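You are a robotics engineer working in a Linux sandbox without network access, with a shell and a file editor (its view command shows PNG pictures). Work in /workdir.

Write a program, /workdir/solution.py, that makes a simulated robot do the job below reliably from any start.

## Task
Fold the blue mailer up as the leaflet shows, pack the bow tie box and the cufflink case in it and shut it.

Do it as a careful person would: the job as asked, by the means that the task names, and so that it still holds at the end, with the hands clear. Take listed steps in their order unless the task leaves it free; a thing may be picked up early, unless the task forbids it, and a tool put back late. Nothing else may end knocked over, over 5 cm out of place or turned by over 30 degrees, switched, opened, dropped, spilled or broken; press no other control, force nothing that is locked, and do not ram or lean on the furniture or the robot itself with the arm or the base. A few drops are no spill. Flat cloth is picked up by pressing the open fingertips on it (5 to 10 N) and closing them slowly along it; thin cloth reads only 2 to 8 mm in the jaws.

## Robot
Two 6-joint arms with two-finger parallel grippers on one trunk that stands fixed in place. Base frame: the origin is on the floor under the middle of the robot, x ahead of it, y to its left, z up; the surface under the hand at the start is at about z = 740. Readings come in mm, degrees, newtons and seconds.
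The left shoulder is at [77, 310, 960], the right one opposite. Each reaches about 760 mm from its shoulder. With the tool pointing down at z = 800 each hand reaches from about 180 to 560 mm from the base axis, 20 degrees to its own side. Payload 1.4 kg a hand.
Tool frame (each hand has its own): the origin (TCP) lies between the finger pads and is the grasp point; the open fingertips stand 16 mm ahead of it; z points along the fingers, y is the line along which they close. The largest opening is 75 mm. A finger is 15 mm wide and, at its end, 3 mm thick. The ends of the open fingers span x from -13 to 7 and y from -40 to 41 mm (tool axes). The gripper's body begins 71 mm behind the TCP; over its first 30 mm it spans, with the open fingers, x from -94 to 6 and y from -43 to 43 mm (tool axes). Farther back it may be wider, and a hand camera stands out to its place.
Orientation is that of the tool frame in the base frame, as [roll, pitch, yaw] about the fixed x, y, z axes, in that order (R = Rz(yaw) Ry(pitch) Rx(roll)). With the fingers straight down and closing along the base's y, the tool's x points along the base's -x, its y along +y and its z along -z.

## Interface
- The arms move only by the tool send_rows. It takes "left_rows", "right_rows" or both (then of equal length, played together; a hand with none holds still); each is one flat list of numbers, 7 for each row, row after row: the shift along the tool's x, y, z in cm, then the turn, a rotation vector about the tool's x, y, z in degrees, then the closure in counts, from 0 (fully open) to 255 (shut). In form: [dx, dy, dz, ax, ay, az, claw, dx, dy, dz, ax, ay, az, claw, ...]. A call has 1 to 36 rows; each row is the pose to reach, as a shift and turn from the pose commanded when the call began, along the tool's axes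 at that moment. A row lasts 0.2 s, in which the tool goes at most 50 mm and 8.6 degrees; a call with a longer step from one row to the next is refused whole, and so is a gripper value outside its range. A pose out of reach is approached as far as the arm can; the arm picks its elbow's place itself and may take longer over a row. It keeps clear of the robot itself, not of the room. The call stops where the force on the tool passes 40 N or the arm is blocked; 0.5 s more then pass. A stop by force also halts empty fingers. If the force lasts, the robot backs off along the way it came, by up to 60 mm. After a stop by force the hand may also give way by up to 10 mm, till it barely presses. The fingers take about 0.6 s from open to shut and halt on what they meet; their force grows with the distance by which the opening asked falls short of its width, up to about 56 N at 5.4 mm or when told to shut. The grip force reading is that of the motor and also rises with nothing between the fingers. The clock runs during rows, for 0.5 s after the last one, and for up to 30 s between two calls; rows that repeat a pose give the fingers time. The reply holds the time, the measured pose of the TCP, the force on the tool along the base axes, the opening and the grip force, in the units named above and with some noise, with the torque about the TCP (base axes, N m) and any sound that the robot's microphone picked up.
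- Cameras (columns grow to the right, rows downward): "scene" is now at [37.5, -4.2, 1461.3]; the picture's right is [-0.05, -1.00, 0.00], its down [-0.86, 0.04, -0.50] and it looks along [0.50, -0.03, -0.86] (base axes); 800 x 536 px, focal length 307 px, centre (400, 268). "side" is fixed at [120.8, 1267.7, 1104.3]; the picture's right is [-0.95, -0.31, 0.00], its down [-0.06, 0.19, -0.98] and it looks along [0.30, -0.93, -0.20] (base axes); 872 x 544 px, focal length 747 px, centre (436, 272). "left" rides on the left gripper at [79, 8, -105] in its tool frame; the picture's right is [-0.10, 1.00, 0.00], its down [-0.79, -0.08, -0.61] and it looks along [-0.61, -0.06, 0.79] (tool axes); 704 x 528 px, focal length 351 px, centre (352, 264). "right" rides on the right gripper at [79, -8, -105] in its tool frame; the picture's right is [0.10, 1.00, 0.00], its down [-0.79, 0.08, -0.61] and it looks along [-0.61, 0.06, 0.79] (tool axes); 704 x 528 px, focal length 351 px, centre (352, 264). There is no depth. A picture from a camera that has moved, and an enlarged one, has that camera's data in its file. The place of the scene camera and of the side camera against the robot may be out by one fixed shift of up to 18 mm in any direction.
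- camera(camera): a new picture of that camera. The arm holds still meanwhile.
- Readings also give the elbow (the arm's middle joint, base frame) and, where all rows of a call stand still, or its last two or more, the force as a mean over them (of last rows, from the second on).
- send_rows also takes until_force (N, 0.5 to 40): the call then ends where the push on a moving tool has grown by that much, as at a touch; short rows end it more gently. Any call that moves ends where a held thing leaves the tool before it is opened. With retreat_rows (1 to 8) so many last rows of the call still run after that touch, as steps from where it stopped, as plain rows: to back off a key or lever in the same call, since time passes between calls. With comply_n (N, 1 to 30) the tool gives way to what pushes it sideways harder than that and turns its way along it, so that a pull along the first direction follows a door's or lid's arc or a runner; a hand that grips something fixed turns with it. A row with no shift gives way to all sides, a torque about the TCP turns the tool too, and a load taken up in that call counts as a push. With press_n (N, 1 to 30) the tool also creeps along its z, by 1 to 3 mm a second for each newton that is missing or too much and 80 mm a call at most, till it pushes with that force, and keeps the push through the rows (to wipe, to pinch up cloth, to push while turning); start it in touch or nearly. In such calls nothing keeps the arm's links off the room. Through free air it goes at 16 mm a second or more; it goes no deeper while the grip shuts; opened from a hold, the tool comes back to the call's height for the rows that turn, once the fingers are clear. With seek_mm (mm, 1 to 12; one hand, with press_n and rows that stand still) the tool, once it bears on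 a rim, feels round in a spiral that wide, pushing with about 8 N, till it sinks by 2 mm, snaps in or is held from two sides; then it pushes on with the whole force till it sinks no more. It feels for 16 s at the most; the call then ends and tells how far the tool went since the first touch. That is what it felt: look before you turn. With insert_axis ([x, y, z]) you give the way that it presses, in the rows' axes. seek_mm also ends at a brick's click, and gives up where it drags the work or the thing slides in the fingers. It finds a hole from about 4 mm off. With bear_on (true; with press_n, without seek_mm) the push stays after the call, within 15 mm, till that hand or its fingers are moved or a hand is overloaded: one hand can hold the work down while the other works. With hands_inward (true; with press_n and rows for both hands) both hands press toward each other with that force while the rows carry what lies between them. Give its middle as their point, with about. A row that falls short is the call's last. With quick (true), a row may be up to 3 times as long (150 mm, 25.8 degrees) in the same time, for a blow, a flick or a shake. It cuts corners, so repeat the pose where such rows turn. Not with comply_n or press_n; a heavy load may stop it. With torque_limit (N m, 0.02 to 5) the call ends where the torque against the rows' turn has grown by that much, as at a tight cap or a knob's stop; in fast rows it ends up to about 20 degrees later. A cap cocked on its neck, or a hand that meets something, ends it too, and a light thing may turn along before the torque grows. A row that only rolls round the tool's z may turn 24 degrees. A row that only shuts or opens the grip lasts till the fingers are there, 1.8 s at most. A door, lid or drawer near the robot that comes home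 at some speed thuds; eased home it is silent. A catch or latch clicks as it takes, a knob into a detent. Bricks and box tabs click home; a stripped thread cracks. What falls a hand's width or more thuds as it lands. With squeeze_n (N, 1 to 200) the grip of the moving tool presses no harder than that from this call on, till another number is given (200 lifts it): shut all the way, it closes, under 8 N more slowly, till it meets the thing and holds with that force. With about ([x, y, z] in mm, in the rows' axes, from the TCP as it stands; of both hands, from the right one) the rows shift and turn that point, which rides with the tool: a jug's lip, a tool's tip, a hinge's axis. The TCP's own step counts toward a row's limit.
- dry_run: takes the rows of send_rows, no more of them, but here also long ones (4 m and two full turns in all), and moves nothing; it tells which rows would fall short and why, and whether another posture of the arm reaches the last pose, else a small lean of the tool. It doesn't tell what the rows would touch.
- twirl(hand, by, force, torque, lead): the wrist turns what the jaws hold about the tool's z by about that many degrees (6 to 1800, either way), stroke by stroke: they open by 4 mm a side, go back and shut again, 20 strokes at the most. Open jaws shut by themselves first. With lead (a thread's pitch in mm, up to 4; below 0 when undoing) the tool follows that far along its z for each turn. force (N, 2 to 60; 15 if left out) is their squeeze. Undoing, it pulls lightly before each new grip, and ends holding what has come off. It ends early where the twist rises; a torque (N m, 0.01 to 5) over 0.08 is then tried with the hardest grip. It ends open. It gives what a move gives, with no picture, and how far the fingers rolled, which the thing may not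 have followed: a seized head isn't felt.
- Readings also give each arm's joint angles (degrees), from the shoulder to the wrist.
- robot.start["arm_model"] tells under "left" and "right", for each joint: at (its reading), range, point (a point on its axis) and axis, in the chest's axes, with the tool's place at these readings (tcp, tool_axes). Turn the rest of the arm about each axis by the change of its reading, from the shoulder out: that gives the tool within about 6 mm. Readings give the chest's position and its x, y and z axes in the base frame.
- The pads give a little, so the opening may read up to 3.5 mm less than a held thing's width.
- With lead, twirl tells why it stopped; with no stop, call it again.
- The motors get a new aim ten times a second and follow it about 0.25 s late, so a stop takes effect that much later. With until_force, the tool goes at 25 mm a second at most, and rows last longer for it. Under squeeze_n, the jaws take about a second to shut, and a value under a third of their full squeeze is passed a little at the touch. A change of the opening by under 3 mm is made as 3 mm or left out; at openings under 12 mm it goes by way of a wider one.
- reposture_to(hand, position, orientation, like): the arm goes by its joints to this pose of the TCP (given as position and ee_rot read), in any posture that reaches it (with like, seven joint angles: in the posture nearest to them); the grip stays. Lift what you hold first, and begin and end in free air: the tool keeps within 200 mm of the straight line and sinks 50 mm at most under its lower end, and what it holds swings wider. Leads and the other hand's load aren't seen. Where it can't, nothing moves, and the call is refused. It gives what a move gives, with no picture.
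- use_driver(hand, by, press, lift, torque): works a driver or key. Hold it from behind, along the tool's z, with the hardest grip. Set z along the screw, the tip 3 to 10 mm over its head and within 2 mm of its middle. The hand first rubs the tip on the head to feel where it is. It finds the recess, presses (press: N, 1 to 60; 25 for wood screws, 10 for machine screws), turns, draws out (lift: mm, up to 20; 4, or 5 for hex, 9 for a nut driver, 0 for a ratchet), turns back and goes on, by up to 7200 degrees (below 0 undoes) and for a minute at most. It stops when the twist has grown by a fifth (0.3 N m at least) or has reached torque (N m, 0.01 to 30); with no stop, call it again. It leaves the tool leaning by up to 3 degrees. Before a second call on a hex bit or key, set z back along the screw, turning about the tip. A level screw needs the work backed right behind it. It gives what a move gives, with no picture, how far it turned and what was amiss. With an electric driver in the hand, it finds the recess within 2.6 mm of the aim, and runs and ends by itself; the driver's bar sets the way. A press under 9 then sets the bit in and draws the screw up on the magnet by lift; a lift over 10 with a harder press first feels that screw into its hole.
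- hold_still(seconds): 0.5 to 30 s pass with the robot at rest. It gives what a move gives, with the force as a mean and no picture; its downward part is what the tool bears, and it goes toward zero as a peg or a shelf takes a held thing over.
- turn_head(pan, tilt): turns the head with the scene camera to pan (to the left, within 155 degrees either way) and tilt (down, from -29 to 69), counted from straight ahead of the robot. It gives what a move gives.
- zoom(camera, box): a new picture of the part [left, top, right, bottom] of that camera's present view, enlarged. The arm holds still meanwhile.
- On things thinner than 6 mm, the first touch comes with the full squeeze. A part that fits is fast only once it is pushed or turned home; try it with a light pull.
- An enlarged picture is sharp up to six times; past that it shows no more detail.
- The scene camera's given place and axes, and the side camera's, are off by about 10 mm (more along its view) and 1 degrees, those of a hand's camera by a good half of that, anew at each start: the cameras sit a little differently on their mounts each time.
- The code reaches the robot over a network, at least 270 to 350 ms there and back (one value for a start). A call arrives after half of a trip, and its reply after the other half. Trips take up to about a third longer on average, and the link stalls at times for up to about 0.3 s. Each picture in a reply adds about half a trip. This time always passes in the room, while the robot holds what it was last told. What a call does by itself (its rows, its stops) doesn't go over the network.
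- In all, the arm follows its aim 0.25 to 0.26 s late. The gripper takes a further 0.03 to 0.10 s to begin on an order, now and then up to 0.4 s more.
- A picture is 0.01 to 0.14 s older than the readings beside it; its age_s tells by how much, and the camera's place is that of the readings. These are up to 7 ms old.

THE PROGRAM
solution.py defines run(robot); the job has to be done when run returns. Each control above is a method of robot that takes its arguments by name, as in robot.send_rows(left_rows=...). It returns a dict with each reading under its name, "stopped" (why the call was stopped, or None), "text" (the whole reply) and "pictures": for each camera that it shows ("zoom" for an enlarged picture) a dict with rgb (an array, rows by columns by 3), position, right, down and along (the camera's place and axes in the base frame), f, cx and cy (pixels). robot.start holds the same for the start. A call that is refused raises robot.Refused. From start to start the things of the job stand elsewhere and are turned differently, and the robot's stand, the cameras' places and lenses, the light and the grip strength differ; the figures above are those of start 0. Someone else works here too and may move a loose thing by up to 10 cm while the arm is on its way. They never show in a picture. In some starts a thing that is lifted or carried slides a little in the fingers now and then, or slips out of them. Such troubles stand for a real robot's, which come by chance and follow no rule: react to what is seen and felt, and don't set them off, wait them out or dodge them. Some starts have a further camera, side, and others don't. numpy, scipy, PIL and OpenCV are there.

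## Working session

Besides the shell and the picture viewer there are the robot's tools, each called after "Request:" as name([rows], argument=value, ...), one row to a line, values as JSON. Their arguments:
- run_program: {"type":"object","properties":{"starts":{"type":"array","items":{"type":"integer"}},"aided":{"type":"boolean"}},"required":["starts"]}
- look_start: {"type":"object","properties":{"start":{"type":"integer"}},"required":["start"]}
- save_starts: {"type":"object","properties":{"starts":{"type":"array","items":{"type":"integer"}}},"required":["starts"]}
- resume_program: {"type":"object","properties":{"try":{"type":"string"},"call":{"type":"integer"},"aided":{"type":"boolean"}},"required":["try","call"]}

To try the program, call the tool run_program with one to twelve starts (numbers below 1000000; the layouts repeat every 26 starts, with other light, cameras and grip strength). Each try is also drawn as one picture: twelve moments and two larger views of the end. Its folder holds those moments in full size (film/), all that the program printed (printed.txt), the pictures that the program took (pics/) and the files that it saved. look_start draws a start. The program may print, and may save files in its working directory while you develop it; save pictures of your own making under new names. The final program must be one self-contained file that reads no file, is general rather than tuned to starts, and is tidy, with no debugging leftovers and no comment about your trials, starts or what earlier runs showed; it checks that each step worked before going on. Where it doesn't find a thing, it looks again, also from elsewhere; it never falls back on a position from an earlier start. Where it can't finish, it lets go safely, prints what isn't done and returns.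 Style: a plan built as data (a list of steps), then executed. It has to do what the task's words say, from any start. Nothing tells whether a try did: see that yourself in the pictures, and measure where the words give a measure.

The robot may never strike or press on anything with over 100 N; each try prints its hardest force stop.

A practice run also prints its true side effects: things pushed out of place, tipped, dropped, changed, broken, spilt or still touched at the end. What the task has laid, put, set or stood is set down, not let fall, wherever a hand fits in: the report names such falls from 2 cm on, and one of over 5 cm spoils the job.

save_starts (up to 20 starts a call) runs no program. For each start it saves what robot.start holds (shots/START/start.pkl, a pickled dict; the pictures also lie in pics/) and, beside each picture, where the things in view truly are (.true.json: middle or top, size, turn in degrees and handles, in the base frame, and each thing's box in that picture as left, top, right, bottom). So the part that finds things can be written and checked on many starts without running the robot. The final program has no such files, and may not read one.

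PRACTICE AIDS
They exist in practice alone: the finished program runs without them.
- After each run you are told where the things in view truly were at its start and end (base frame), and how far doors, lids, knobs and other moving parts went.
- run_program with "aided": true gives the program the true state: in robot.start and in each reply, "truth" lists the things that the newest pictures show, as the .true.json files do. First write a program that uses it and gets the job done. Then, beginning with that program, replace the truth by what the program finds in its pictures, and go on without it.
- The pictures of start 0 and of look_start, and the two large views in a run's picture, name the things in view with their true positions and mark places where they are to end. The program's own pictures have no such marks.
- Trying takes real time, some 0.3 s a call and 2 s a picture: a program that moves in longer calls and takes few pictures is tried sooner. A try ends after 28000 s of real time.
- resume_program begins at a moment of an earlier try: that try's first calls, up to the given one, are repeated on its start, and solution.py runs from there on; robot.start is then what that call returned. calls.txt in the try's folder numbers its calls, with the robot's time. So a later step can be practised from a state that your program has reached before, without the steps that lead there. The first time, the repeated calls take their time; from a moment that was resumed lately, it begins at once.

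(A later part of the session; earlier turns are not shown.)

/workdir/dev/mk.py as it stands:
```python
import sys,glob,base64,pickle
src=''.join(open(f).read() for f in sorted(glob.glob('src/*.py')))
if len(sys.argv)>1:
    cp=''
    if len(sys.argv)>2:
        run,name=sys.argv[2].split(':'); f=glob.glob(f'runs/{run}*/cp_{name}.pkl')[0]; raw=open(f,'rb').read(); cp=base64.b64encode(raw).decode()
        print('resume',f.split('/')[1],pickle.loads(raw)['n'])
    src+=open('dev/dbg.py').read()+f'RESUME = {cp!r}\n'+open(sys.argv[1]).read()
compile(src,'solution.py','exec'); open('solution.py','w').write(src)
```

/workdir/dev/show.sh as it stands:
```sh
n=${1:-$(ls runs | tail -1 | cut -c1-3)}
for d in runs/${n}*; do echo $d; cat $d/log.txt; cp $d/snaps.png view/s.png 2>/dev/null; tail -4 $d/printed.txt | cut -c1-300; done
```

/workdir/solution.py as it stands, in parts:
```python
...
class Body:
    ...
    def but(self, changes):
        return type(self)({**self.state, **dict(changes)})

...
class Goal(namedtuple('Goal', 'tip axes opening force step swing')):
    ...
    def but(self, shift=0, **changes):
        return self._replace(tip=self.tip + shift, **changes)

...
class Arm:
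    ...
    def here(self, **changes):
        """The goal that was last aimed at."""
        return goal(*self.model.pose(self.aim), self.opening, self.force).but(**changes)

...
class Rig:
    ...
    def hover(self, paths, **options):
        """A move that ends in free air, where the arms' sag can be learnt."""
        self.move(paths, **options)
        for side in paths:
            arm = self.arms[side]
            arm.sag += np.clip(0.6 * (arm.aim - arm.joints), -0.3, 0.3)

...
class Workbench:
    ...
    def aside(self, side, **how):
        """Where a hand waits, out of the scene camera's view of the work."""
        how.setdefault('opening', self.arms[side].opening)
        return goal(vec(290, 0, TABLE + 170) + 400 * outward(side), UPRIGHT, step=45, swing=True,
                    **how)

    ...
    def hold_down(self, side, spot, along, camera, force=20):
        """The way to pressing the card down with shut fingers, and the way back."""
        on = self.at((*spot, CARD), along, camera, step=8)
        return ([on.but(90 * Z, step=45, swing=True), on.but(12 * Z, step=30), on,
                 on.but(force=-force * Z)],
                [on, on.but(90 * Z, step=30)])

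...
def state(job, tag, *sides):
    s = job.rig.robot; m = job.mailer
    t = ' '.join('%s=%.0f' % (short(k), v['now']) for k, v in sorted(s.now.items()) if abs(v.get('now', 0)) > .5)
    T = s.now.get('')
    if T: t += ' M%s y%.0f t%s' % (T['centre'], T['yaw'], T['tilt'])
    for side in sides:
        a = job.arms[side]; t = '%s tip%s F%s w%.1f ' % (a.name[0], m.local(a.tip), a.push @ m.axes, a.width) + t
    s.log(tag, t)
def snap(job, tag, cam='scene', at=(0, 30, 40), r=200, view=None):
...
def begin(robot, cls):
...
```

```bash
cd /workdir && cat src/2_vision.py
```

```text
# ---------------------------------------------------------------- pictures

Camera = namedtuple('Camera', 'place axes')
Edges = namedtuple('Edges', 'points tangents outward')


def camera_of(picture):
    axes = np.column_stack([picture[key] for key in ('right', 'down', 'along')])
    return Camera(np.array(picture['position'], float), Rotation.from_matrix(axes).as_matrix())


def nudged(camera, change, pivot=None):
    """The camera shifted by change[:3] and turned by change[3:] about the pivot."""
    pivot = camera.place if pivot is None else pivot
    spin = turn(change[3:])
    return Camera(pivot + spin @ (camera.place - pivot) + change[:3], spin @ camera.axes)


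class View:
    """A picture with the camera that took it, and its colour maps."""

    def __init__(self, picture, camera=None):
        self.rgb = np.asarray(picture['rgb'])
        self.camera = camera or camera_of(picture)
        self.focal = picture['f']
        self.centre = vec(picture['cx'], picture['cy']) - 0.5
        self.size = np.array(self.rgb.shape[1::-1])
        red, green, blue = cv2.split(cv2.GaussianBlur(self.rgb.astype(np.float32), (0, 0), 0.8))
        total = red + green + blue + 30
        self.blue, self.red = (blue - red) / total, (red - green) / total
        self.light = np.log(total)

    def project(self, points, camera=None):
        camera = camera or self.camera
        local = (points - camera.place) @ camera.axes
        return self.centre + self.focal * local[..., :2] / np.maximum(local[..., 2:], 1)

    def shows(self, pixels):
        return np.all((pixels > 3) & (pixels < self.size - 4), axis=-1)

    @staticmethod
    def sample(image, pixels, mode='nearest'):
        return map_coordinates(image, [pixels[..., 1], pixels[..., 0]], order=1, mode=mode)

    def from_above(self, image, xs, ys, height):
        """One of the maps, resampled on a level grid: rows along x, columns along y."""
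        x, y = np.meshgrid(xs, ys, indexing='ij')
        grid = np.stack([x, y, np.full_like(x, TABLE + height)], -1)
        return self.sample(image, self.project(grid), 'constant').astype(np.float32)

    def normals(self, edges, camera=None):
        """Where edge points fall in the picture, and their outward normals there."""
        pixels = self.project(edges.points, camera)
        tangents = unit(self.project(edges.points + edges.tangents, camera) - pixels)
        normals = tangents[:, ::-1] * vec(1, -1)
        outward = self.project(edges.points + edges.outward, camera) - pixels
        return pixels, normals * np.where(np.sum(normals * outward, 1) < 0, -1, 1)[:, None]

    def match(self, edges, reach, contrast, camera=None):
        """Searches across each edge point for the picture's edge.

        Returns the pixels found, the normals, and which points have found one.
        """
        pixels, normals = self.normals(edges, camera)
        steps = np.arange(-reach - 1, reach + 1.1, 0.5)
        line = pixels[:, None] + steps[:, None] * normals[:, None]

        def drop(image):
            values = self.sample(image, line)
            return values[:, :-4] - values[:, 4:]

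        strength, steps = contrast(self, drop), steps[2:-2]
        best = np.argmax(strength * np.exp(-0.7 * (steps / reach) ** 2), 1)
        best = np.clip(best, 1, len(steps) - 2)
        before, peak, after = (strength[np.arange(len(best)), best + k] for k in (-1, 0, 1))
        fine = 0.25 * (before - after) / np.minimum(before - 2 * peak + after, -1e-6)
        found = pixels + (steps[best] + np.clip(fine, -0.5, 0.5))[:, None] * normals
        return found, normals, (peak > 1) & self.shows(pixels)


def blue_ends(view, drop):
    """Edge contrast (1 is just enough) where blue card gives way to something else."""
    return drop(view.blue) / 0.05


def outline_points(outline, spacing):
    """Points round a counter-clockwise outline, with their tangents and outward normals."""
    rows = []
    for a, b in zip(outline, np.roll(outline, -1, 0)):
        count, (du, dv) = int(np.linalg.norm(b - a) / spacing), unit(b - a)
        rows += [(*(a + (b - a) * (k + 0.5) / count), 0, du, dv, 0, dv, -du, 0)
                 for k in range(count)]
    return Edges(*np.split(np.array(rows), 3, axis=1))


def within(outline, points, margin=0.0):
    """Which points lie in a convex, counter-clockwise outline."""
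    inward = unit(np.roll(outline, -1, 0) - outline)[:, ::-1] * vec(-1, 1)
    return np.all(points[:, :2] @ inward.T - np.sum(outline * inward, 1) > -margin, axis=1)


def blank_outline():
    """The rim of the flat blank's upper face."""
    parts = [outline_points(panel.outline, 4) for panel in PANELS.values()]
    points, tangents, outward = (np.vstack(column) for column in zip(*parts))
    free = np.linalg.norm(points - vec(0, -126, 0), axis=1) > 14
    for panel in PANELS.values():
        free &= ~within(panel.outline, points + 6 * outward, 1)
    return Edges(points[free] + CARD * Z, tangents[free], outward[free])


BLANK = blank_outline()


def placed(edges, body):
    return Edges(body.world(edges.points), edges.tangents @ body.axes.T,
                 edges.outward @ body.axes.T)


def find_table_edge(view):
    """The x of the table's wooden near edge; a hidden edge lies under the robot."""
    xs, ys = np.arange(190., 400, 2), np.arange(-450., 450, 5)
    wood = (view.from_above(view.blue, xs, ys, 0) < -0.09) & \
           (view.from_above(view.red, xs, ys, 0) > 0.04)
    rows = xs[wood.mean(1) > 0.3]
    return rows.max() if len(rows) else 150.0


def search_blank(view):
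    """The flat blank's rough place, by matching its shape at every turn."""
    cell = 5.0
    xs, ys = np.arange(-100, 1050, cell), np.arange(-720, 720, cell)
    blue = (view.from_above(view.blue, xs, ys, CARD) > 0.1).astype(np.float32)
    half, best = 64, (0.0, None)
    for yaw in range(-180, 180, 3):
        shape = np.zeros((2 * half + 1, 2 * half + 1), np.float32)
        for panel in PANELS.values():
            corners = (panel.outline @ turn(yaw * Z)[:2, :2].T)[:, ::-1] / cell + half
            cv2.fillConvexPoly(shape, np.round(corners).astype(np.int32), 1)
        rim = cv2.dilate(shape, np.ones((7, 7))) - shape
        score = cv2.matchTemplate(blue, (shape - rim) / shape.sum(), cv2.TM_CCORR)
        _, top, _, (column, row) = cv2.minMaxLoc(score)
        if top > best[0]:
            best = top, Mailer({'x': xs[row + half], 'y': ys[column + half], 'yaw': yaw})
    if best[0] < 0.6:
        raise Setback('the flat mailer is not in view')
    return best[1]


def fit_rigid(view, body, edges, contrast, reaches):
    """A rigid thing's exact place, and the share of its edges that the picture bears out."""
    x = start = vec(*(body[key] for key in PLACE))
    for reach in reaches:
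        found, normals, ok = view.match(placed(edges, body), reach, contrast)

        def residuals(values):
            points = body.but(zip(PLACE, values)).world(edges.points[ok])
            return np.sum((view.project(points) - found[ok]) * normals[ok], 1)

        x = solve(residuals, x, start, vec(30, 30, 15), max(reach / 4, 0.8))
        body = body.but(zip(PLACE, x))
    return body, np.sum(np.abs(residuals(x)) < reaches[-1] / 2) / len(ok)


def red_ends(view, drop):
    return drop(view.red) / 0.05


def cream_ends(view, drop):
    return drop(view.light) / 0.08 - drop(view.blue) / 0.04


Item = namedtuple('Item', 'name size contrast red_area')
BOW_TIE = Item('bow tie box', vec(110, 50, 19), cream_ends, (120, 1500))
CUFFLINKS = Item('cufflink case', vec(64, 43.5, 21.5), red_ends, (1500, 7000))
ITEMS = (BOW_TIE, CUFFLINKS)


def red_patches(view, item, near_edge):
    """The middles of the red patches on the table that could belong to the item."""
    cell = 2.0
    xs, ys = np.arange(near_edge - 10, near_edge + 540, cell), np.arange(-680, 680, cell)
    red, blue = (view.from_above(image, xs, ys, item.size[2]) for image in (view.red, view.blue))
    mask = ((red > 0.09) & (red > -0.65 * blue)).astype(np.uint8)
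    mask = cv2.morphologyEx(mask, cv2.MORPH_CLOSE, np.ones((5, 5)))
    _, _, stats, middles = cv2.connectedComponentsWithStats(mask)
    return [vec(xs[0] + cell * row, ys[0] + cell * column, TABLE + item.size[2])
            for area, (column, row) in zip(stats[1:, cv2.CC_STAT_AREA] * cell ** 2, middles[1:])
            if item.red_area[0] < area < item.red_area[1]]


def fit_item(view, item, near, base=0.0):
    """The item's place near a point, and how well the picture bears it out."""
    corners = np.array([[1, -1], [1, 1], [-1, 1], [-1, -1]]) * item.size[:2] / 2
    points, tangents, outward = outline_points(corners, 3)
    straight = np.linalg.norm(points[:, None, :2] - corners, axis=2).min(1) > 6
    per_mm = view.focal / np.linalg.norm(near - view.camera.place)
    fits = []
    for yaw in range(0, 180, 15):
        body = Body({'x': near[0], 'y': near[1], 'yaw': yaw})
        facing = outward @ body.local(view.camera.place) > 0
        heights = np.where(facing & (item is CUFFLINKS), 3, item.size[2] - 1) + base
        edges = Edges(*(a[straight] for a in (points + heights[:, None] * Z, tangents, outward)))
        fits.append(fit_rigid(view, body, edges, item.contrast, per_mm * vec(14, 8, 4, 3)))
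    return max(fits, key=lambda fit: fit[1])


Sighting = namedtuple('Sighting', 'view camera points found normals')


def sight_blank(view, mailer, camera, pivot, reaches):
    """Pairs the blank's rim with its pixels in a view whose camera is only roughly known."""
    edges, change = placed(BLANK, mailer), np.zeros(6)
    for reach in reaches:
        found, normals, ok = view.match(edges, reach, blue_ends, nudged(camera, change, pivot))

        def residuals(values):
            pixels = view.project(edges.points, nudged(camera, values, pivot))
            return np.sum((pixels - found) * normals, 1)[ok]

        change = solve(residuals, change, 0, vec(15, 15, 15, 4, 4, 4), max(reach / 4, 0.7), 4)
    ok[ok] = np.abs(residuals(change)) < 1.2
    return Sighting(view, nudged(camera, change, pivot), BLANK.points[ok], found[ok], normals[ok])


def find_fingertips(views, expected):
    """The pixels of the open fingers' apexes, dark against the brightest background seen."""
    backdrop = np.max([view.rgb[..., 2] for view in views], 0).astype(np.float32)
    backdrop = cv2.GaussianBlur(backdrop, (0, 0), 0.8)
    apexes = []
    for column, row in np.round(expected).astype(int):
        left, top = column - 45, row - 40
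        patch = cv2.resize(backdrop[top:top + 90, left:left + 90], None, fx=4, fy=4)
        level = (np.percentile(patch[240:], 10) + np.percentile(patch[:60], 10)) / 2
        _, labels, stats, _ = cv2.connectedComponentsWithStats((patch < level).astype(np.uint8))
        rows, columns = np.nonzero(labels == 1 + np.argmax(stats[1:, cv2.CC_STAT_AREA]))
        apex = vec(columns[rows < rows.min() + 10].mean(), rows.min())
        apexes.append((apex + 0.5) / 4 - 0.5 + (left, top))
    return np.array(apexes)


# ---------------------------------------------------------------- calibration

FINGER_APEXES = np.array([[5, -38.5, 0], [5, 38.5, 0]])


class Kinematics:
    """One arm with its errors: joint zeros, the base's place and the hand camera's mount."""

    SPREAD = vec(1.5, 0.7, 0.7, 3, 2, 4, 15, 15, 4, 0.4, 0.4, 0.4, 6, 5, 6, 0.6, 0.6, 0.6)

    def __init__(self, side, errors=np.zeros(18)):
        self.side = side
        self.zeros, self.shift, self.tilt = errors[:6], errors[6:9], turn(errors[9:12])
        self.mount_error = errors[12:]

    def pose(self, joints):
        tip, axes, _ = forward(self.side, joints + self.zeros)
        base = shoulder(self.side)
        return base + self.shift + self.tilt @ (tip - base), self.tilt @ axes

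    def joints(self, tip, axes):
        base = shoulder(self.side)
        joints = inverse(self.side, base + (tip - base - self.shift) @ self.tilt,
                         self.tilt.T @ axes)
        return None if joints is None else joints - self.zeros

    def camera(self, joints, mount):
        tip, axes = self.pose(joints)
        mount = nudged(mount, self.mount_error)
        return Camera(tip + axes @ mount.place, axes @ mount.axes)


Snapshot = namedtuple('Snapshot', 'view joints mount')


def calibrate_arm(side, snapshots, mailer):
    """An arm's errors from its hand camera's pictures of the flat blank and the open fingers."""
    first = snapshots[0]
    apexes = find_fingertips([shot.view for shot in snapshots],
                             first.view.project(FINGER_APEXES, first.mount))
    errors = np.zeros(18)
    for reaches in ((40, 30, 20, 14, 8, 5, 4), (30, 15, 8, 4), (8, 4, 3)):
        arm = Kinematics(side, errors)
        sightings = [sight_blank(shot.view, mailer, arm.camera(shot.joints, shot.mount),
                                 arm.pose(shot.joints)[0], reaches) for shot in snapshots]

        def misses(values):
            arm = Kinematics(side, values)
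            return [np.sum((seen.view.project(mailer.world(seen.points),
                                              arm.camera(shot.joints, shot.mount))
                            - seen.found) * seen.normals, 1)
                    for shot, seen in zip(snapshots, sightings)]

        def residuals(values):
            fingers = first.view.project(FINGER_APEXES, nudged(first.mount, values[12:])) - apexes
            return np.concatenate(misses(values) + [fingers.ravel()] * 150)

        for scale in (40, 15, 6):
            errors = solve(residuals, errors, 0, Kinematics.SPREAD, scale)
    good = sum(len(miss) > 50 and np.median(np.abs(miss)) < 2.5 for miss in misses(errors))
    if good < 4:
        raise Setback('the hand camera pictures do not agree with each other')
    return Kinematics(side, errors)
```

```bash
cd /workdir && sh dev/show.sh 019; cat runs/018*/log.txt; ls runs/018*/ runs/018*/pics | head -50; cat runs/018*/calls.txt | tail -50 | cut -c1-200
```

```text
runs/019_start4
46/87s scooped l tip[16.9 15.3  0.9] F[ 0.4  3.7 22.8] w0.0 r tip[ 25.1 -91.1  59.9] F[ 3.2  1.5 -3.7] w45.3  M[411.0, -106.0, 741.0] y3 t0
47/90s under r tip[  26.6 -126.4    5.7] F[ 7.6 -7.5 -2. ] w0.0  M[411.0, -106.0, 741.0] y3 t0
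48/92s 90 r tip[ 21.9 -50.9  56.1] F[ 8.3 -1.7 -1.7] w0.0 fw=1 M[411.0, -106.0, 741.0] y3 t0
49/95s rest r tip[  24.5 -128.8   83.8] F[ 0.5  0.6 -1.7] w0.0 fw=1 M[411.0, -106.0, 741.0] y3 t0
54/107s scooped r tip[ -4.4 168.1   0.8] F[-0.  -3.9 22.1] w0.0 l tip[  1.7 273.   50.1] F[ 4.9 -1.8 -2.8] w45.6 fw=1 M[412.0, -106.0, 742.0] y3 t0
55/112s held r tip[ -0.2 -18.3   4.6] F[ 0.1 -3.1 13. ] w0.0 l tip[  1.2 321.6   4. ] F[-2.9 -1.2  2.6] w0.0 fw=1 M[412.0, -105.0, 741.0] y3 t0
56/113s under l tip[  3.3 302.3   3.8] F[3.3 8.5 0.9] w0.0 fw=1 M[412.0, -105.0, 741.0] y3 t0
59/117s raise 45 l tip[  0.5 213.5 157.5] F[-0.3  0.2 -1.1] w0.0 fw=1 M[412.0, -105.0, 741.0] y3 t0
60/120s raise 100 l tip[ -1.1  19.2 219.4] F[-6.2  4.3 -1.7] w0.0 fw=1 M[412.0, -105.0, 741.0] y3 t0
62/123s down l tip[ 1.  64.7 56.1] F[ 0.5 -0.6  2.7] w0.0 fw=1 M[412.0, -105.0, 741.0] y3 t0
63/125s 115 l tip[-2.7 31.3 51. ] F[-2.8  3.2  1.2] w0.0 fw=1 M[412.0, -105.0, 741.0] y3 t0
65/128s rest l tip[  1.5 141.4  99.8] F[ 4.6 -2.2 -2.1] w0.0 fw=1 M[412.0, -105.0, 741.0] y3 t0
67/133s end fw=1 M[412.0, -105.0, 741.0] y3 t0
67/133s == checkpoint walls
38/65s blank off 64 [414.4 -86.    7.8]  M[414.0, -97.0, 742.0] y8 t0
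41/75s blank off 24 [411.2 -94.5   3.5]  M[411.0, -106.0, 742.0] y3 t0
42/75s == checkpoint A
44/81s hold r tip[ -2.  163.6   1.5] F[-0.6 -4.7 22.6] w0.0  M[411.0, -105.0, 741.0] y3 t0
45/85s push 20 75 l tip[ -0.9 264.5  14.4] F[-3.   7.2  3. ] w75.0  M[411.0, -105.0, 742.0] y3 t0
46/87s    lift l tip[  0.4 264.   22.8] F[ 1.   6.9 -4.5] w75.0 tf=7 M[411.0, -105.0, 742.0] y3 t0
48/91s push 10 75 l tip[ -0.5 262.7   7.5] F[-0.   6.2  1.4] w75.0  M[411.0, -105.0, 742.0] y3 t0
49/92s    lift l tip[ -0.4 262.5  16. ] F[-0.2  6.7 -5. ] w75.0 tf=8 M[411.0, -105.0, 742.0] y3 t0
51/97s push 30 75 l tip[ -3.5 267.6  21. ] F[-1.1  6.3  5.3] w75.0  M[411.0, -105.0, 742.0] y3 t0
52/98s    lift l tip[ -2.3 247.2  39.3] F[ 0.4  1.6 -2.4] w75.0  M[411.0, -105.0, 742.0] y3 t0
54/103s push 15 0 l tip[  0.2 302.2   1.6] F[-3.4  8.7  4.7] w0.0  M[411.0, -105.0, 742.0] y3 t0
55/104s    lift l tip[  1.1 301.5   9.2] F[-5.   7.2 -1.4] w0.0 tf=7 M[411.0, -105.0, 742.0] y3 t0
57/108s push 20 0 l tip[ -1.2 302.2   1.7] F[-3.7  8.3  4.4] w0.0  M[411.0, -105.0, 742.0] y3 t0
58/110s    lift l tip[ -2.3 277.1  17.9] F[-0.2 -0.2 -1.2] w0.0 tf=1 M[411.0, -105.0, 742.0] y3 t0
60/114s push 25 0 l tip[ -0.7 301.7   2.1] F[-0.7  9.3  5.8] w0.0  M[411.0, -105.0, 742.0] y3 t0
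61/115s    lift l tip[ -2.3 278.3  17.7] F[-1.5 -0.  -1.2] w0.0 tf=1 M[411.0, -105.0, 742.0] y3 t0
63/120s push 10 0 l tip[ -0.4 302.2   1.2] F[-4.1  8.5  1.8] w0.0 tf=1 M[411.0, -105.0, 742.0] y3 t0
64/121s    lift l tip[  0.1 301.4   9.8] F[ 1.6  6.1 -4.6] w0.0 tf=8 M[411.0, -105.0, 742.0] y3 t0
66/126s push 30 0 l tip[ -4.  301.7   2.1] F[-0.3  9.5  5.5] w0.0  M[411.0, -105.0, 742.0] y3 t0
67/127s    lift l tip[ -7.8 280.1  16.4] F[-2.9 -0.5 -1.5] w0.0  M[411.0, -105.0, 742.0] y3 t0
runs/018_start4/:
calls.txt
cp_A.pkl
film
film.png
log.txt
pics
printed.txt
snaps.png
solution.py
views.pkl

runs/018_start4/pics:
045_zoom.json
045_zoom.png
049_zoom.json
049_zoom.png
053_zoom.json
053_zoom.png
054_zoom.json
054_zoom.png
055_zoom.json
055_zoom.png
19 28.4 s send_rows
20 28.8 s zoom
21 29.9 s zoom
22 33.1 s send_rows
23 33.4 s camera
24 35.6 s send_rows
25 36.0 s camera
26 38.2 s send_rows
27 38.5 s camera
28 41.4 s send_rows
29 41.7 s camera
30 46.7 s send_rows
31 47.1 s camera
32 50.1 s send_rows
33 50.4 s camera
34 53.0 s send_rows
35 53.4 s zoom
36 61.7 s send_rows
37 64.9 s send_rows
38 65.3 s zoom
39 73.6 s send_rows
40 74.8 s send_rows
41 75.1 s zoom
42 75.7 s zoom
43 76.2 s zoom
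44 81.3 s send_rows
45 85.3 s send_rows
46 86.8 s send_rows
47 88.0 s send_rows
48 90.8 s send_rows
49 92.2 s send_rows
50 93.7 s send_rows
51 96.8 s send_rows
52 98.2 s send_rows
53 99.6 s send_rows
54 102.7 s send_rows
55 104.2 s send_rows
56 105.6 s send_rows
57 108.3 s send_rows
58 109.7 s send_rows
59 111.2 s send_rows
60 113.8 s send_rows
61 115.3 s send_rows
62 116.8 s send_rows
63 119.8 s send_rows
64 121.3 s send_rows
65 122.8 s send_rows
66 125.8 s send_rows
67 127.2 s send_rows
68 128.7 s send_rows
```

View /workdir/start0/pics/000_scene.png

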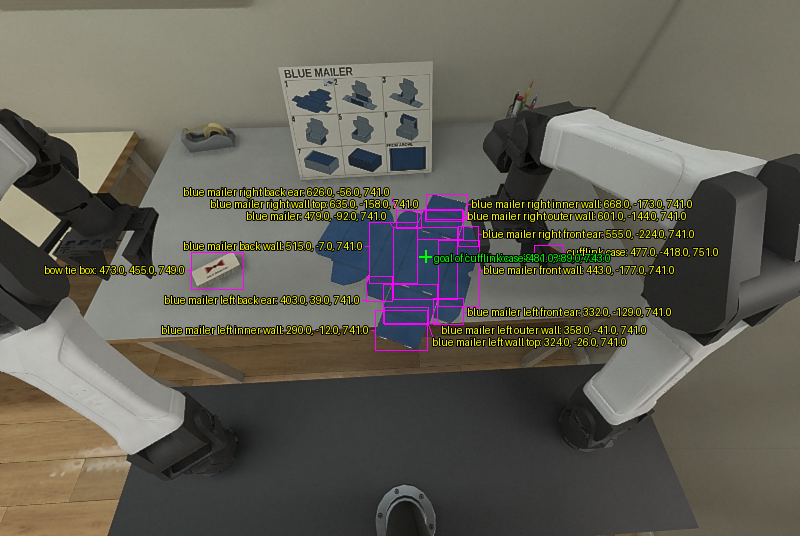

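View /workdir/view/s.png

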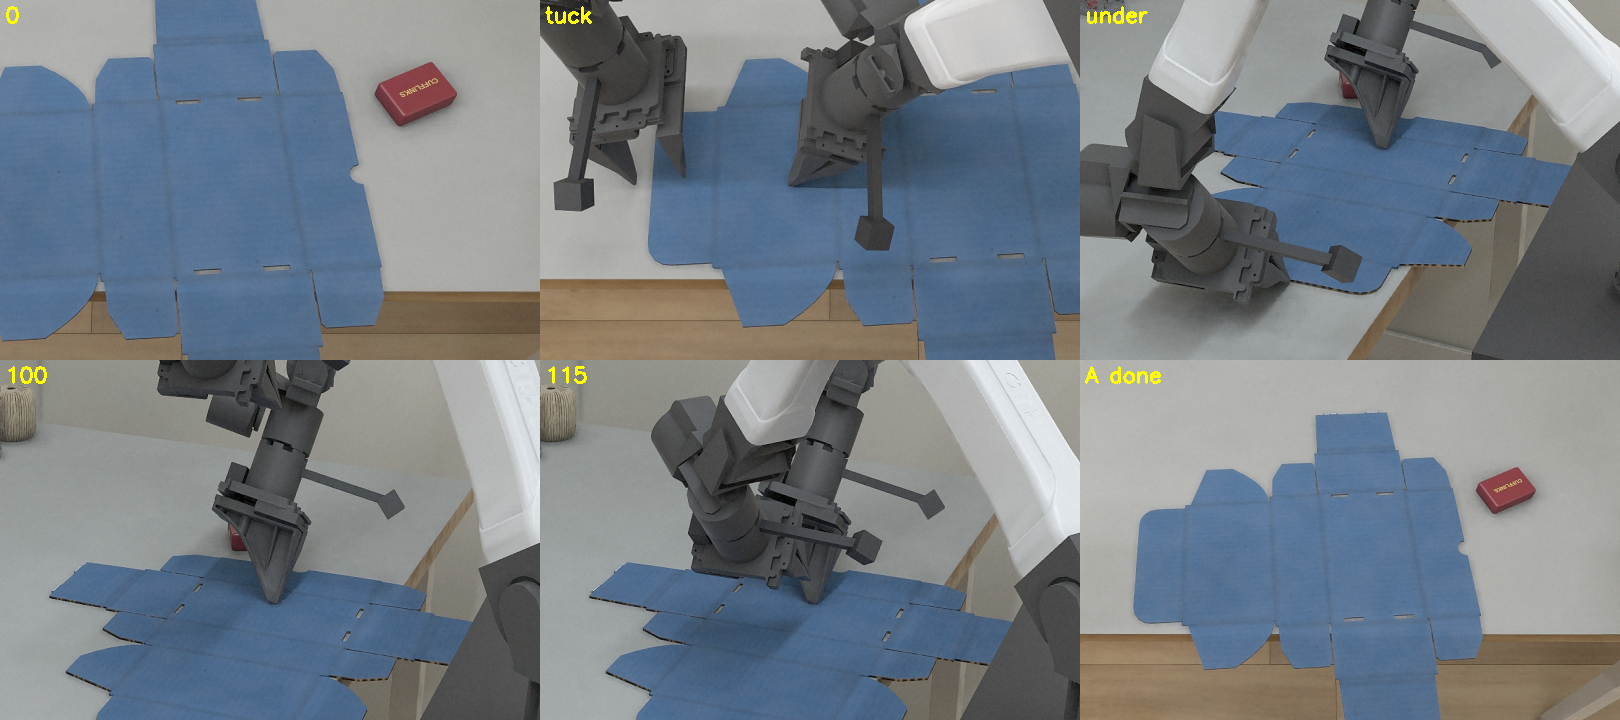

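```bash
cd /workdir && tail -25 runs/018_start4/solution.py; cat > dev/x.py <<'E'
def run(robot):
    j=begin(robot,Workbench); log=j.rig.robot.log; mv=j.rig.move
    lid=j.lid_side; fr=-lid; near=lid*X
    def test(side,panel,length,tilt,op,shift,push,up,top=45):
        arc=j.arc(panel,near)
        def edge(angle, gap=0.0, height=0.0, step=8, **force):
            return arc(length + gap, angle, tilt, op, shift + height * Z, step=step, **force)
        j.rig.hover({side:[edge(0,12,70,step=45).but(swing=True),edge(0,10,12,step=30)]})
        mv({side:[edge(0, 10), edge(0, 8, upward=-3), edge(0, inward=3, upward=-3),edge(0, inward=push, upward=-2)]}); state(j,'push %s %d %d'%(panel,tilt,op),side)
        for a in range(10,top+1,10):
            mv({side:[edge(t,inward=push,upward=up) for t in (a-10,a-5,a)]}); state(j,'  lift %d'%a,side)
        mv({side:[edge(a,inward=3,upward=up),edge(a,12),edge(a,30)]}); state(j,'  off',side)
    down,up=j.hold_down(lid,(25,15),-Z-0.6*Y-0.2*near,near)
    j.rig.hover({lid:down[:2]}); mv({lid:down[2:]})
    test(fr,'front',67,10,75,25*X,8,2.5)
    snap(j,'front',at=(0,-60,0),r=150)
    mv({lid:up}); j.rig.hover({lid:[j.aside(lid)]})
    down,up=j.hold_down(fr,(0,170),-Z+0.6*Y-0.2*near,near)
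    mv({fr:[j.arms[fr].here().but(70*Z)]})
    j.rig.hover({fr:[down[0].but(30*Z),down[1]]}); mv({fr:down[2:]})
    snap(j,'tuck',at=(0,200,0),r=150)
    test(lid,'tuck',61,10,0,0*X,8,2.5)
E
python3 dev/mk.py dev/x.py 018:A
```

```text
            m = d['arms'][k].pop('model'); vars(a).update(d['arms'][k]); vars(a.model).update(m)
        job.rig.overview = View(dict(rgb=np.zeros((d['size'][1], d['size'][0], 3), np.uint8), f=d['f'], cx=d['c'][0] + .5, cy=d['c'][1] + .5), Camera(*d['cam']))
        job.mailer = Mailer(d['mailer']); job.items = {k: Body(v) for k, v in d['items'].items()}; vars(job).update(d['rest'])
    return job
RESUME = 'gASVnQkAAAAAAAB9lCiMAW6USyOMBGFybXOUfZQoSv////99lCiMBHNpZGWUSv////+MBG5hbWWUjARsZWZ0lIwFbW9kZWyUfZQoaAVK/////4wFemVyb3OUjBZudW1weS5fY29yZS5tdWx0aWFycmF5lIwMX3JlY29uc3RydWN0lJOUjAVudW1weZSMB25kYXJyYXmUk5RLAIWUQwFilIeUUpQoSwFLBoWUaA6MBWR0eXBllJOUjAJmOJSJiIeUUpQoSwOMATyUTk5OSv////9K/////0sAdJRiiUMwn3vYRH+A5b/szKZV40LHv+22X+0TBek/ZfrdCV0I4b8wXvfk167zv9fjWYnMfgFAlHSUYowFc2hpZnSUaA1oEEsAhZRoEoeUUpQoSwFLA4WUaBqJQxiTDgXrhzTIv9YVkMmVFChAFWE/w8pKBUCUdJRijAR0aWx0lGgNaBBLAIWUaBKHlFKUKEsBSwNLA4aUaBqJQ0iD8a6e+v/vPwPJZyEoXkq/aC6A0oJYYb/nmPuFx5xJPykqwY+D/+8/2TauAKhAhr/QgQNhlWphP30HyiDGP4Y/APQwgH//7z+UdJRijAttb3VudF9lcnJvcpRoDWgQSwCFlGgSh5RSlChLAUsGhZRoGolDMKH4NQGj1SXAtZN/zKe36j/0UkibvfAiQHzJ1GBsl8C/ipcggbze4b9XkLGdcxHYv5R0lGJ1jANzYWeUaA1oEEsAhZRoEoeUUpQoSwFLBoWUaBqJQzDtEDiKlSXNP4w57UHvQsO/zBSsG9ouv7+ARn3Khv+8v2DWemaah4Y/QIQIGfHR0T+UdJRijAVzbGFja5RoDWgQSwCFlGgSh5RSlChLAUsGhZRoGolDMAAAAAAAAPC/AAAAAAAA8L8AAAAAAADwPwAAAAAAAPA/AAAAAAAA8D8AAAAAAADwP5R0lGKMBmpvaW50c5RoDWgQSwCFlGgSh5RSlChLAUsGhZRoGolDMDMzMzMzMzTAmpmZmZmZE0DNzMzMzMxbQDMzMzMzs09AZmZmZmaGVkAAAAAAAAA0wJR0lGKMBXdpZHRolEdAUsAAAAAAAIwEcHVzaJRoDWgQSwCFlGgSh5RSlChLAUsDhZRoGolDGGZmZmZmZgJAzczMzMzM7D+amZmZmZnZP5R0lGKMB29wZW5pbmeUR0BSwAAAAAAAjANhaW2UaA1oEEsAhZRoEoeUUpQoSwFLBoWUaBqJQzD6ttdS3Aw0wBwDH0UEdhZACq5LYLbEW0CIw8S20qdPQAAAAAAAgFZA+rbXUtwMNMCUdJRijARzZW50lGgNaBBLAIWUaBKHlFKUKEsBSwaFlGgaiUMwlMST4V42NMByl5ahUMgSQAXDxKnqzFtALKkc7DrOT0BSSIGElZtWQHy2tIVsgDPAlHSUYowFZm9yY2WUaA1oEEsAhZRoEoeUUpQoSwFLA4WUaBqJQxgAAAAAAAAAAAAAAAAAAAAAAAAAAAAAAACUdJRidUsBfZQoaAVLAWgGjAVyaWdodJRoCH2UKGgFSwFoCmgNaBBLAIWUaBKHlFKUKEsBSwaFlGgaiUMwTt1MTyX0oj/yDXk0WdfQPxFkmsUqB+g/mmN4MAqfBcA7t43z2p7eP09AaA1gCBXAlHSUYmgfaA1oEEsAhZRoEoeUUpQoSwFLA4WUaBqJQxjwqePSJ+YhwIm7oPQ+NTBAnXWwlINiF0CUdJRiaCZoDWgQSwCFlGgSh5RSlChLAUsDSwOG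lGgaiUNIJPEUzJb/7z+Ogll0jrfyPg9Q2Mhtg4S/YNofZgSXHD+3zpWoV//vP8Miosyj8ok/+wl1OSCDhD/D2dcc4fKJv7qgyHXu/u8/lHSUYmgtaA1oEEsAhZRoEoeUUpQoSwFLBoWUaBqJQzBASRXCfujev6D2AkxmrhPASdLHsMDj47+0VUcxrafgv2+S5CACmuG/JU6K/XhA2L+UdJRidWg0aA1oEEsAhZRoEoeUUpQoSwFLBoWUaBqJQzAYZx4Nvt66PwyhdwUvF7u/Gv1RFqrR4b9m7Vyy3Qm+v82EvHxNT7C/aG58ssACrb+UdJRiaDtoDWgQSwCFlGgSh5RSlChLAUsGhZRoGolDMAAAAAAAAPC/AAAAAAAA8L8AAAAAAADwPwAAAAAAAPA/AAAAAAAA8D8AAAAAAADwP5R0lGJoQmgNaBBLAIWUaBKHlFKUKEsBSwaFlGgaiUMwmpmZmZkZNMAzMzMzMzMXQAAAAAAA4FtAMzMzMzOzT0AAAAAAAIBWQDMzMzMzszPAlHSUYmhJR0BSwAAAAAAAaEpoDWgQSwCFlGgSh5RSlChLAUsDhZRoGolDGDMzMzMzM/u/AAAAAAAA8D8zMzMzMzMDwJR0lGJoUUdAUsAAAAAAAGhSaA1oEEsAhZRoEoeUUpQoSwFLBoWUaBqJQzD6ttdS3Aw0wBwDH0UEdhZACq5LYLbEW0CIw8S20qdPQAAAAAAAgFZA+rbXUtwMNMCUdJRiaFloDWgQSwCFlGgSh5RSlChLAUsGhZRoGolDMMBTpSVvRjTAckEVS12uE0DW1CSfpdRbQBHYLawHxk9AWuVOdM2WVkDYxLmLsGozwJR0lGJoYGgNaBBLAIWUaBKHlFKUKEsBSwOFlGgaiUMYAAAAAAAAAAAAAAAAAAAAAAAAAAAAAAAAlHSUYnV1jANjYW2UaA1oEEsAhZRoEoeUUpQoSwFLA4WUaBqJQxjm7ypKYH89QB564R6FoTFAvBHlJASXlkCUdJRiaA1oEEsAhZRoEoeUUpQoSwFLA0sDhpRoGolDSMo4msGUx2+/PXXFB94N7L+DpWwwR8neP1KH0Kvv/e+/KojRWd2hfb/nDkJz4sGVv6WuBSRYo5Y/0cO7nqTI3r8lYer90wvsv5R0lGKGlIwBZpRHQHNGZmZmZmaMAWOUaA1oEEsAhZRoEoeUUpQoSwFLAoWUaBqJQxAAAAAAAPh4QAAAAAAAuHBAlHSUYowEc2l6ZZRoDWgQSwCFlGgSh5RSlChLAUsChZRoF4wCaTiUiYiHlFKUKEsDaBtOTk5K/////0r/////SwB0lGKJQxAgAwAAAAAAABgCAAAAAAAAlHSUYowGbWFpbGVylH2UKIwBeJRoC4wGc2NhbGFylJOUaBpDCIRt6bZa5ntAlIaUUpSMAXmUaNFoGkMIaKoDDOaGKkCUhpRSlIwDeWF3lGjRaBpDCF268GFC1EJAlIaUUpR1jAVpdGVtc5R9lIwEcmVzdJR9lIwEZWRnZZRo0WgaQwgAAAAAAKByQJSGlFKUc3Uu'
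def run(robot):
    j=begin(robot,Workbench); log=j.rig.robot.log
    see=j.see_blank
    def sb():
        r=see(); state(j,'blank off %.0f %s'%(r,vec(*[j.mailer[k] for k in PLACE]))); return r
    j.see_blank=sb
    lid=j.lid_side=LEFT
    try: j.drag_blank(np.clip(j.edge+110,390,450),100*lid,90+90*lid)
    except Setback as e: log(e)
    del j.see_blank
    snap(j,'A',r=400); checkpoint(j,'A')
    snap(j,'t',at=(0,270,0),r=120)
    down,up=j.hold_down(RIGHT,(0,165),(0.2,.6,-1),-X)
    j.rig.move({RIGHT:down}); state(j,'hold',RIGHT)
    for i,(tilt,op) in enumerate([(20,75),(10,75),(30,75),(15,0),(20,0),(25,0),(10,0),(30,0)]):
        a,l,e=j.scoop_path(vec(0,240.6,1.5),Y,61,-X,tilt,op,10)
        if i: a[0]=a[0].but(-30*Z,swing=False)
        j.rig.move({LEFT:a}); state(j,'push %d %d'%(tilt,op),LEFT)
        j.rig.move({LEFT:l}); state(j,'   lift',LEFT)
        j.rig.move({LEFT:e})
resume 018_start4 42
```

Request:
resume_program(try="018_start4", call=42, aided=true)

```text
start 4: the program ran to its end; ended at 120 s after 23 calls; force stops 0; side effects: gift mailer lid is still touched; picture: runs/020_start4/film.png
truly, at the start (base frame, mm): blue mailer middle [447.0, 2.0, 741.0], turned 38.0 degrees; bow tie box middle [533.0, 450.0, 749.0], turned 56.0 degrees; blue mailer inside top [444.0, 5.0, 743.0], turned 38.0 degrees; cufflink case middle [506.0, -296.0, 751.0], turned 116.0 degrees; blue mailer tuck flap middle [282.0, 217.0, 741.0], turned to -0.0 degrees (shut 90.0, open 0.0); blue mailer right lid wing middle [423.0, 216.0, 741.0], turned to 0.0 degrees (shut 90.0, open 0.0); blue mailer left front ear middle [406.0, -144.0, 741.0], turned to -0.0 degrees (shut 90.0, open 0.0); blue mailer left inner wall middle [284.0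, -123.0, 741.0], turned to -0.0 degrees (shut 90.0, open 0.0); blue mailer lid middle [335.0, 148.0, 741.0], turned to -0.0 degrees (shut 90.0, open 0.0)
truly, at the end (base frame, mm): blue mailer middle [411.0, -106.0, 742.0], turned 3.0 degrees; bow tie box middle [533.0, 450.0, 749.0], turned 56.0 degrees; blue mailer inside top [411.0, -102.0, 743.0], turned 3.0 degrees; cufflink case middle [506.0, -296.0, 751.0], turned 116.0 degrees; blue mailer lid middle [401.0, 77.0, 741.0], turned to 0.0 degrees (shut 90.0, open 0.0); blue mailer back wall middle [406.0, -14.0, 741.0], turned to -0.0 degrees (shut 90.0, open 0.0); blue mailer tuck flap middle [395.0, 164.0, 742.0], turned to 0.2 degrees (shut 90.0, open 0.0); blue mailer left lid wing middle [289.0, 71.0, 742.0], turned to 0.1 degrees (shut 90.0, open 0.0); blue mailer right lid wing middle [512.0, 84.0, 742.0], turned to 0.1 degrees (shut 90.0, open 0.0); blue mailer left back ear middle [285.0, -22.0, 742.0], turned to 0.1 degrees (shut 90.0, open 0.0); blue mailer right back ear middle [527.0, -8.0, 742.0], turned to 0.0 degrees (shut 90.0, open 0.0); blue mailer left outer wall middle [280.0, -114.0, 742.0], turned to 0.0 degrees (shut 90.0, open 0.0); blue mailer right outer wall middle [543.0, -98.0, 742.0], turned to 0.0 degrees (shut 90.0, open 0.0); blue mailer left wall top middle [243.0, -116.0, 742.0], turned to -0.0 degrees (shut 90.0, open 0.0); blue mailer right wall top middle [580.0, -96.0, 742.0], turned to -0.0 degrees (shut 90.0, open 0.0); blue mailer front wall middle [417.0, -198.0, 742.0], turned to 0.0 degrees (shut 90.0, open 0.0)
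truly, parts that move: blue mailer tuck flap turns from 90 (shut) to 0 (open) degrees: -0 at the start, -0 to 0.2 on the way, 0.2 at the end; blue mailer right lid wing turns from 90 (shut) to 0 (open) degrees: 0 at the start, 0 to 0.1 on the way, 0.1 at the end; blue mailer left front ear turns from 90 (shut) to 0 (open) degrees: -0 at the start, -0 to -0 on the way, 0 at the end; blue mailer left inner wall turns from 90 (shut) to 0 (open) degrees: -0 at the start, -0 to -0 on the way, -0 at the end; blue mailer lid turns from 90 (shut) to 0 (open) degrees: -0 at the start, -0 to -0 on the way, 0 at the end; blue mailer front wall turns from 90 (shut) to 0 (open) degrees: 0 at the start, 0 to 10.1 on the way, 0 at the end; blue mailer left outer wall turns from 90 (shut) to 0 (open) degrees: 0 at the start, 0 to 0 on the way, 0 at the end; blue mailer left wall top turns from 90 (shut) to 0 (open) degrees: -0 at the start, -0 to -0 on the way, -0 at the end
```

```bash
cd /workdir && sh dev/show.sh
```

```text
runs/020_start4
46/86s push front 10 75 r tip[ 23.6 -86.7   9.2] F[-0.6 -6.4  3.2] w75.0  M[411.0, -106.0, 741.0] y3 t0
47/88s   lift 10 r tip[ 24.6 -86.3  15.2] F[ 1.3 -6.8 -3.1] w75.0 fw=4 M[411.0, -106.0, 741.0] y3 t0
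48/89s   lift 20 r tip[ 23.4 -85.9  21. ] F[ 1.5 -5.9 -4.9] w75.0 fw=10 M[411.0, -106.0, 741.0] y3 t0
49/91s   lift 30 r tip[ 21.6 -52.2  38.4] F[-3.2 -0.7 -1.2] w75.0  M[411.0, -106.0, 741.0] y3 t0
50/92s   lift 40 r tip[ 19.5 -48.1  43.2] F[ 0.3 -0.7 -3.7] w75.0  M[411.0, -106.0, 741.0] y3 t0
51/94s   off r tip[ 25.4 -94.5  67.1] F[ 0.6  0.8 -2.2] w75.0  M[411.0, -106.0, 741.0] y3 t0
60/112s push tuck 10 0 l tip[ -0.7 301.8   1.2] F[-6.6  7.8  2.5] w0.0  M[411.0, -106.0, 742.0] y3 t0
61/114s   lift 10 l tip[ -2.8 279.   16.8] F[-0.4  0.5 -2.1] w0.0  M[411.0, -106.0, 742.0] y3 t0
62/115s   lift 20 l tip[  4.9 270.7  28.6] F[-0.1  0.9 -2.3] w0.0  M[411.0, -106.0, 742.0] y3 t0
63/116s   lift 30 l tip[  1.6 269.5  33.8] F[-2.4  1.1 -1.9] w0.0  M[411.0, -106.0, 742.0] y3 t0
64/118s   lift 40 l tip[ -0.4 263.6  40. ] F[ 0.4  0.9 -2.3] w0.0  M[411.0, -106.0, 742.0] y3 t0
65/120s   off l tip[ -0.6 308.4  59.9] F[-1.1 -1.3 -1.1] w0.0  M[411.0, -106.0, 742.0] y3 t0
```

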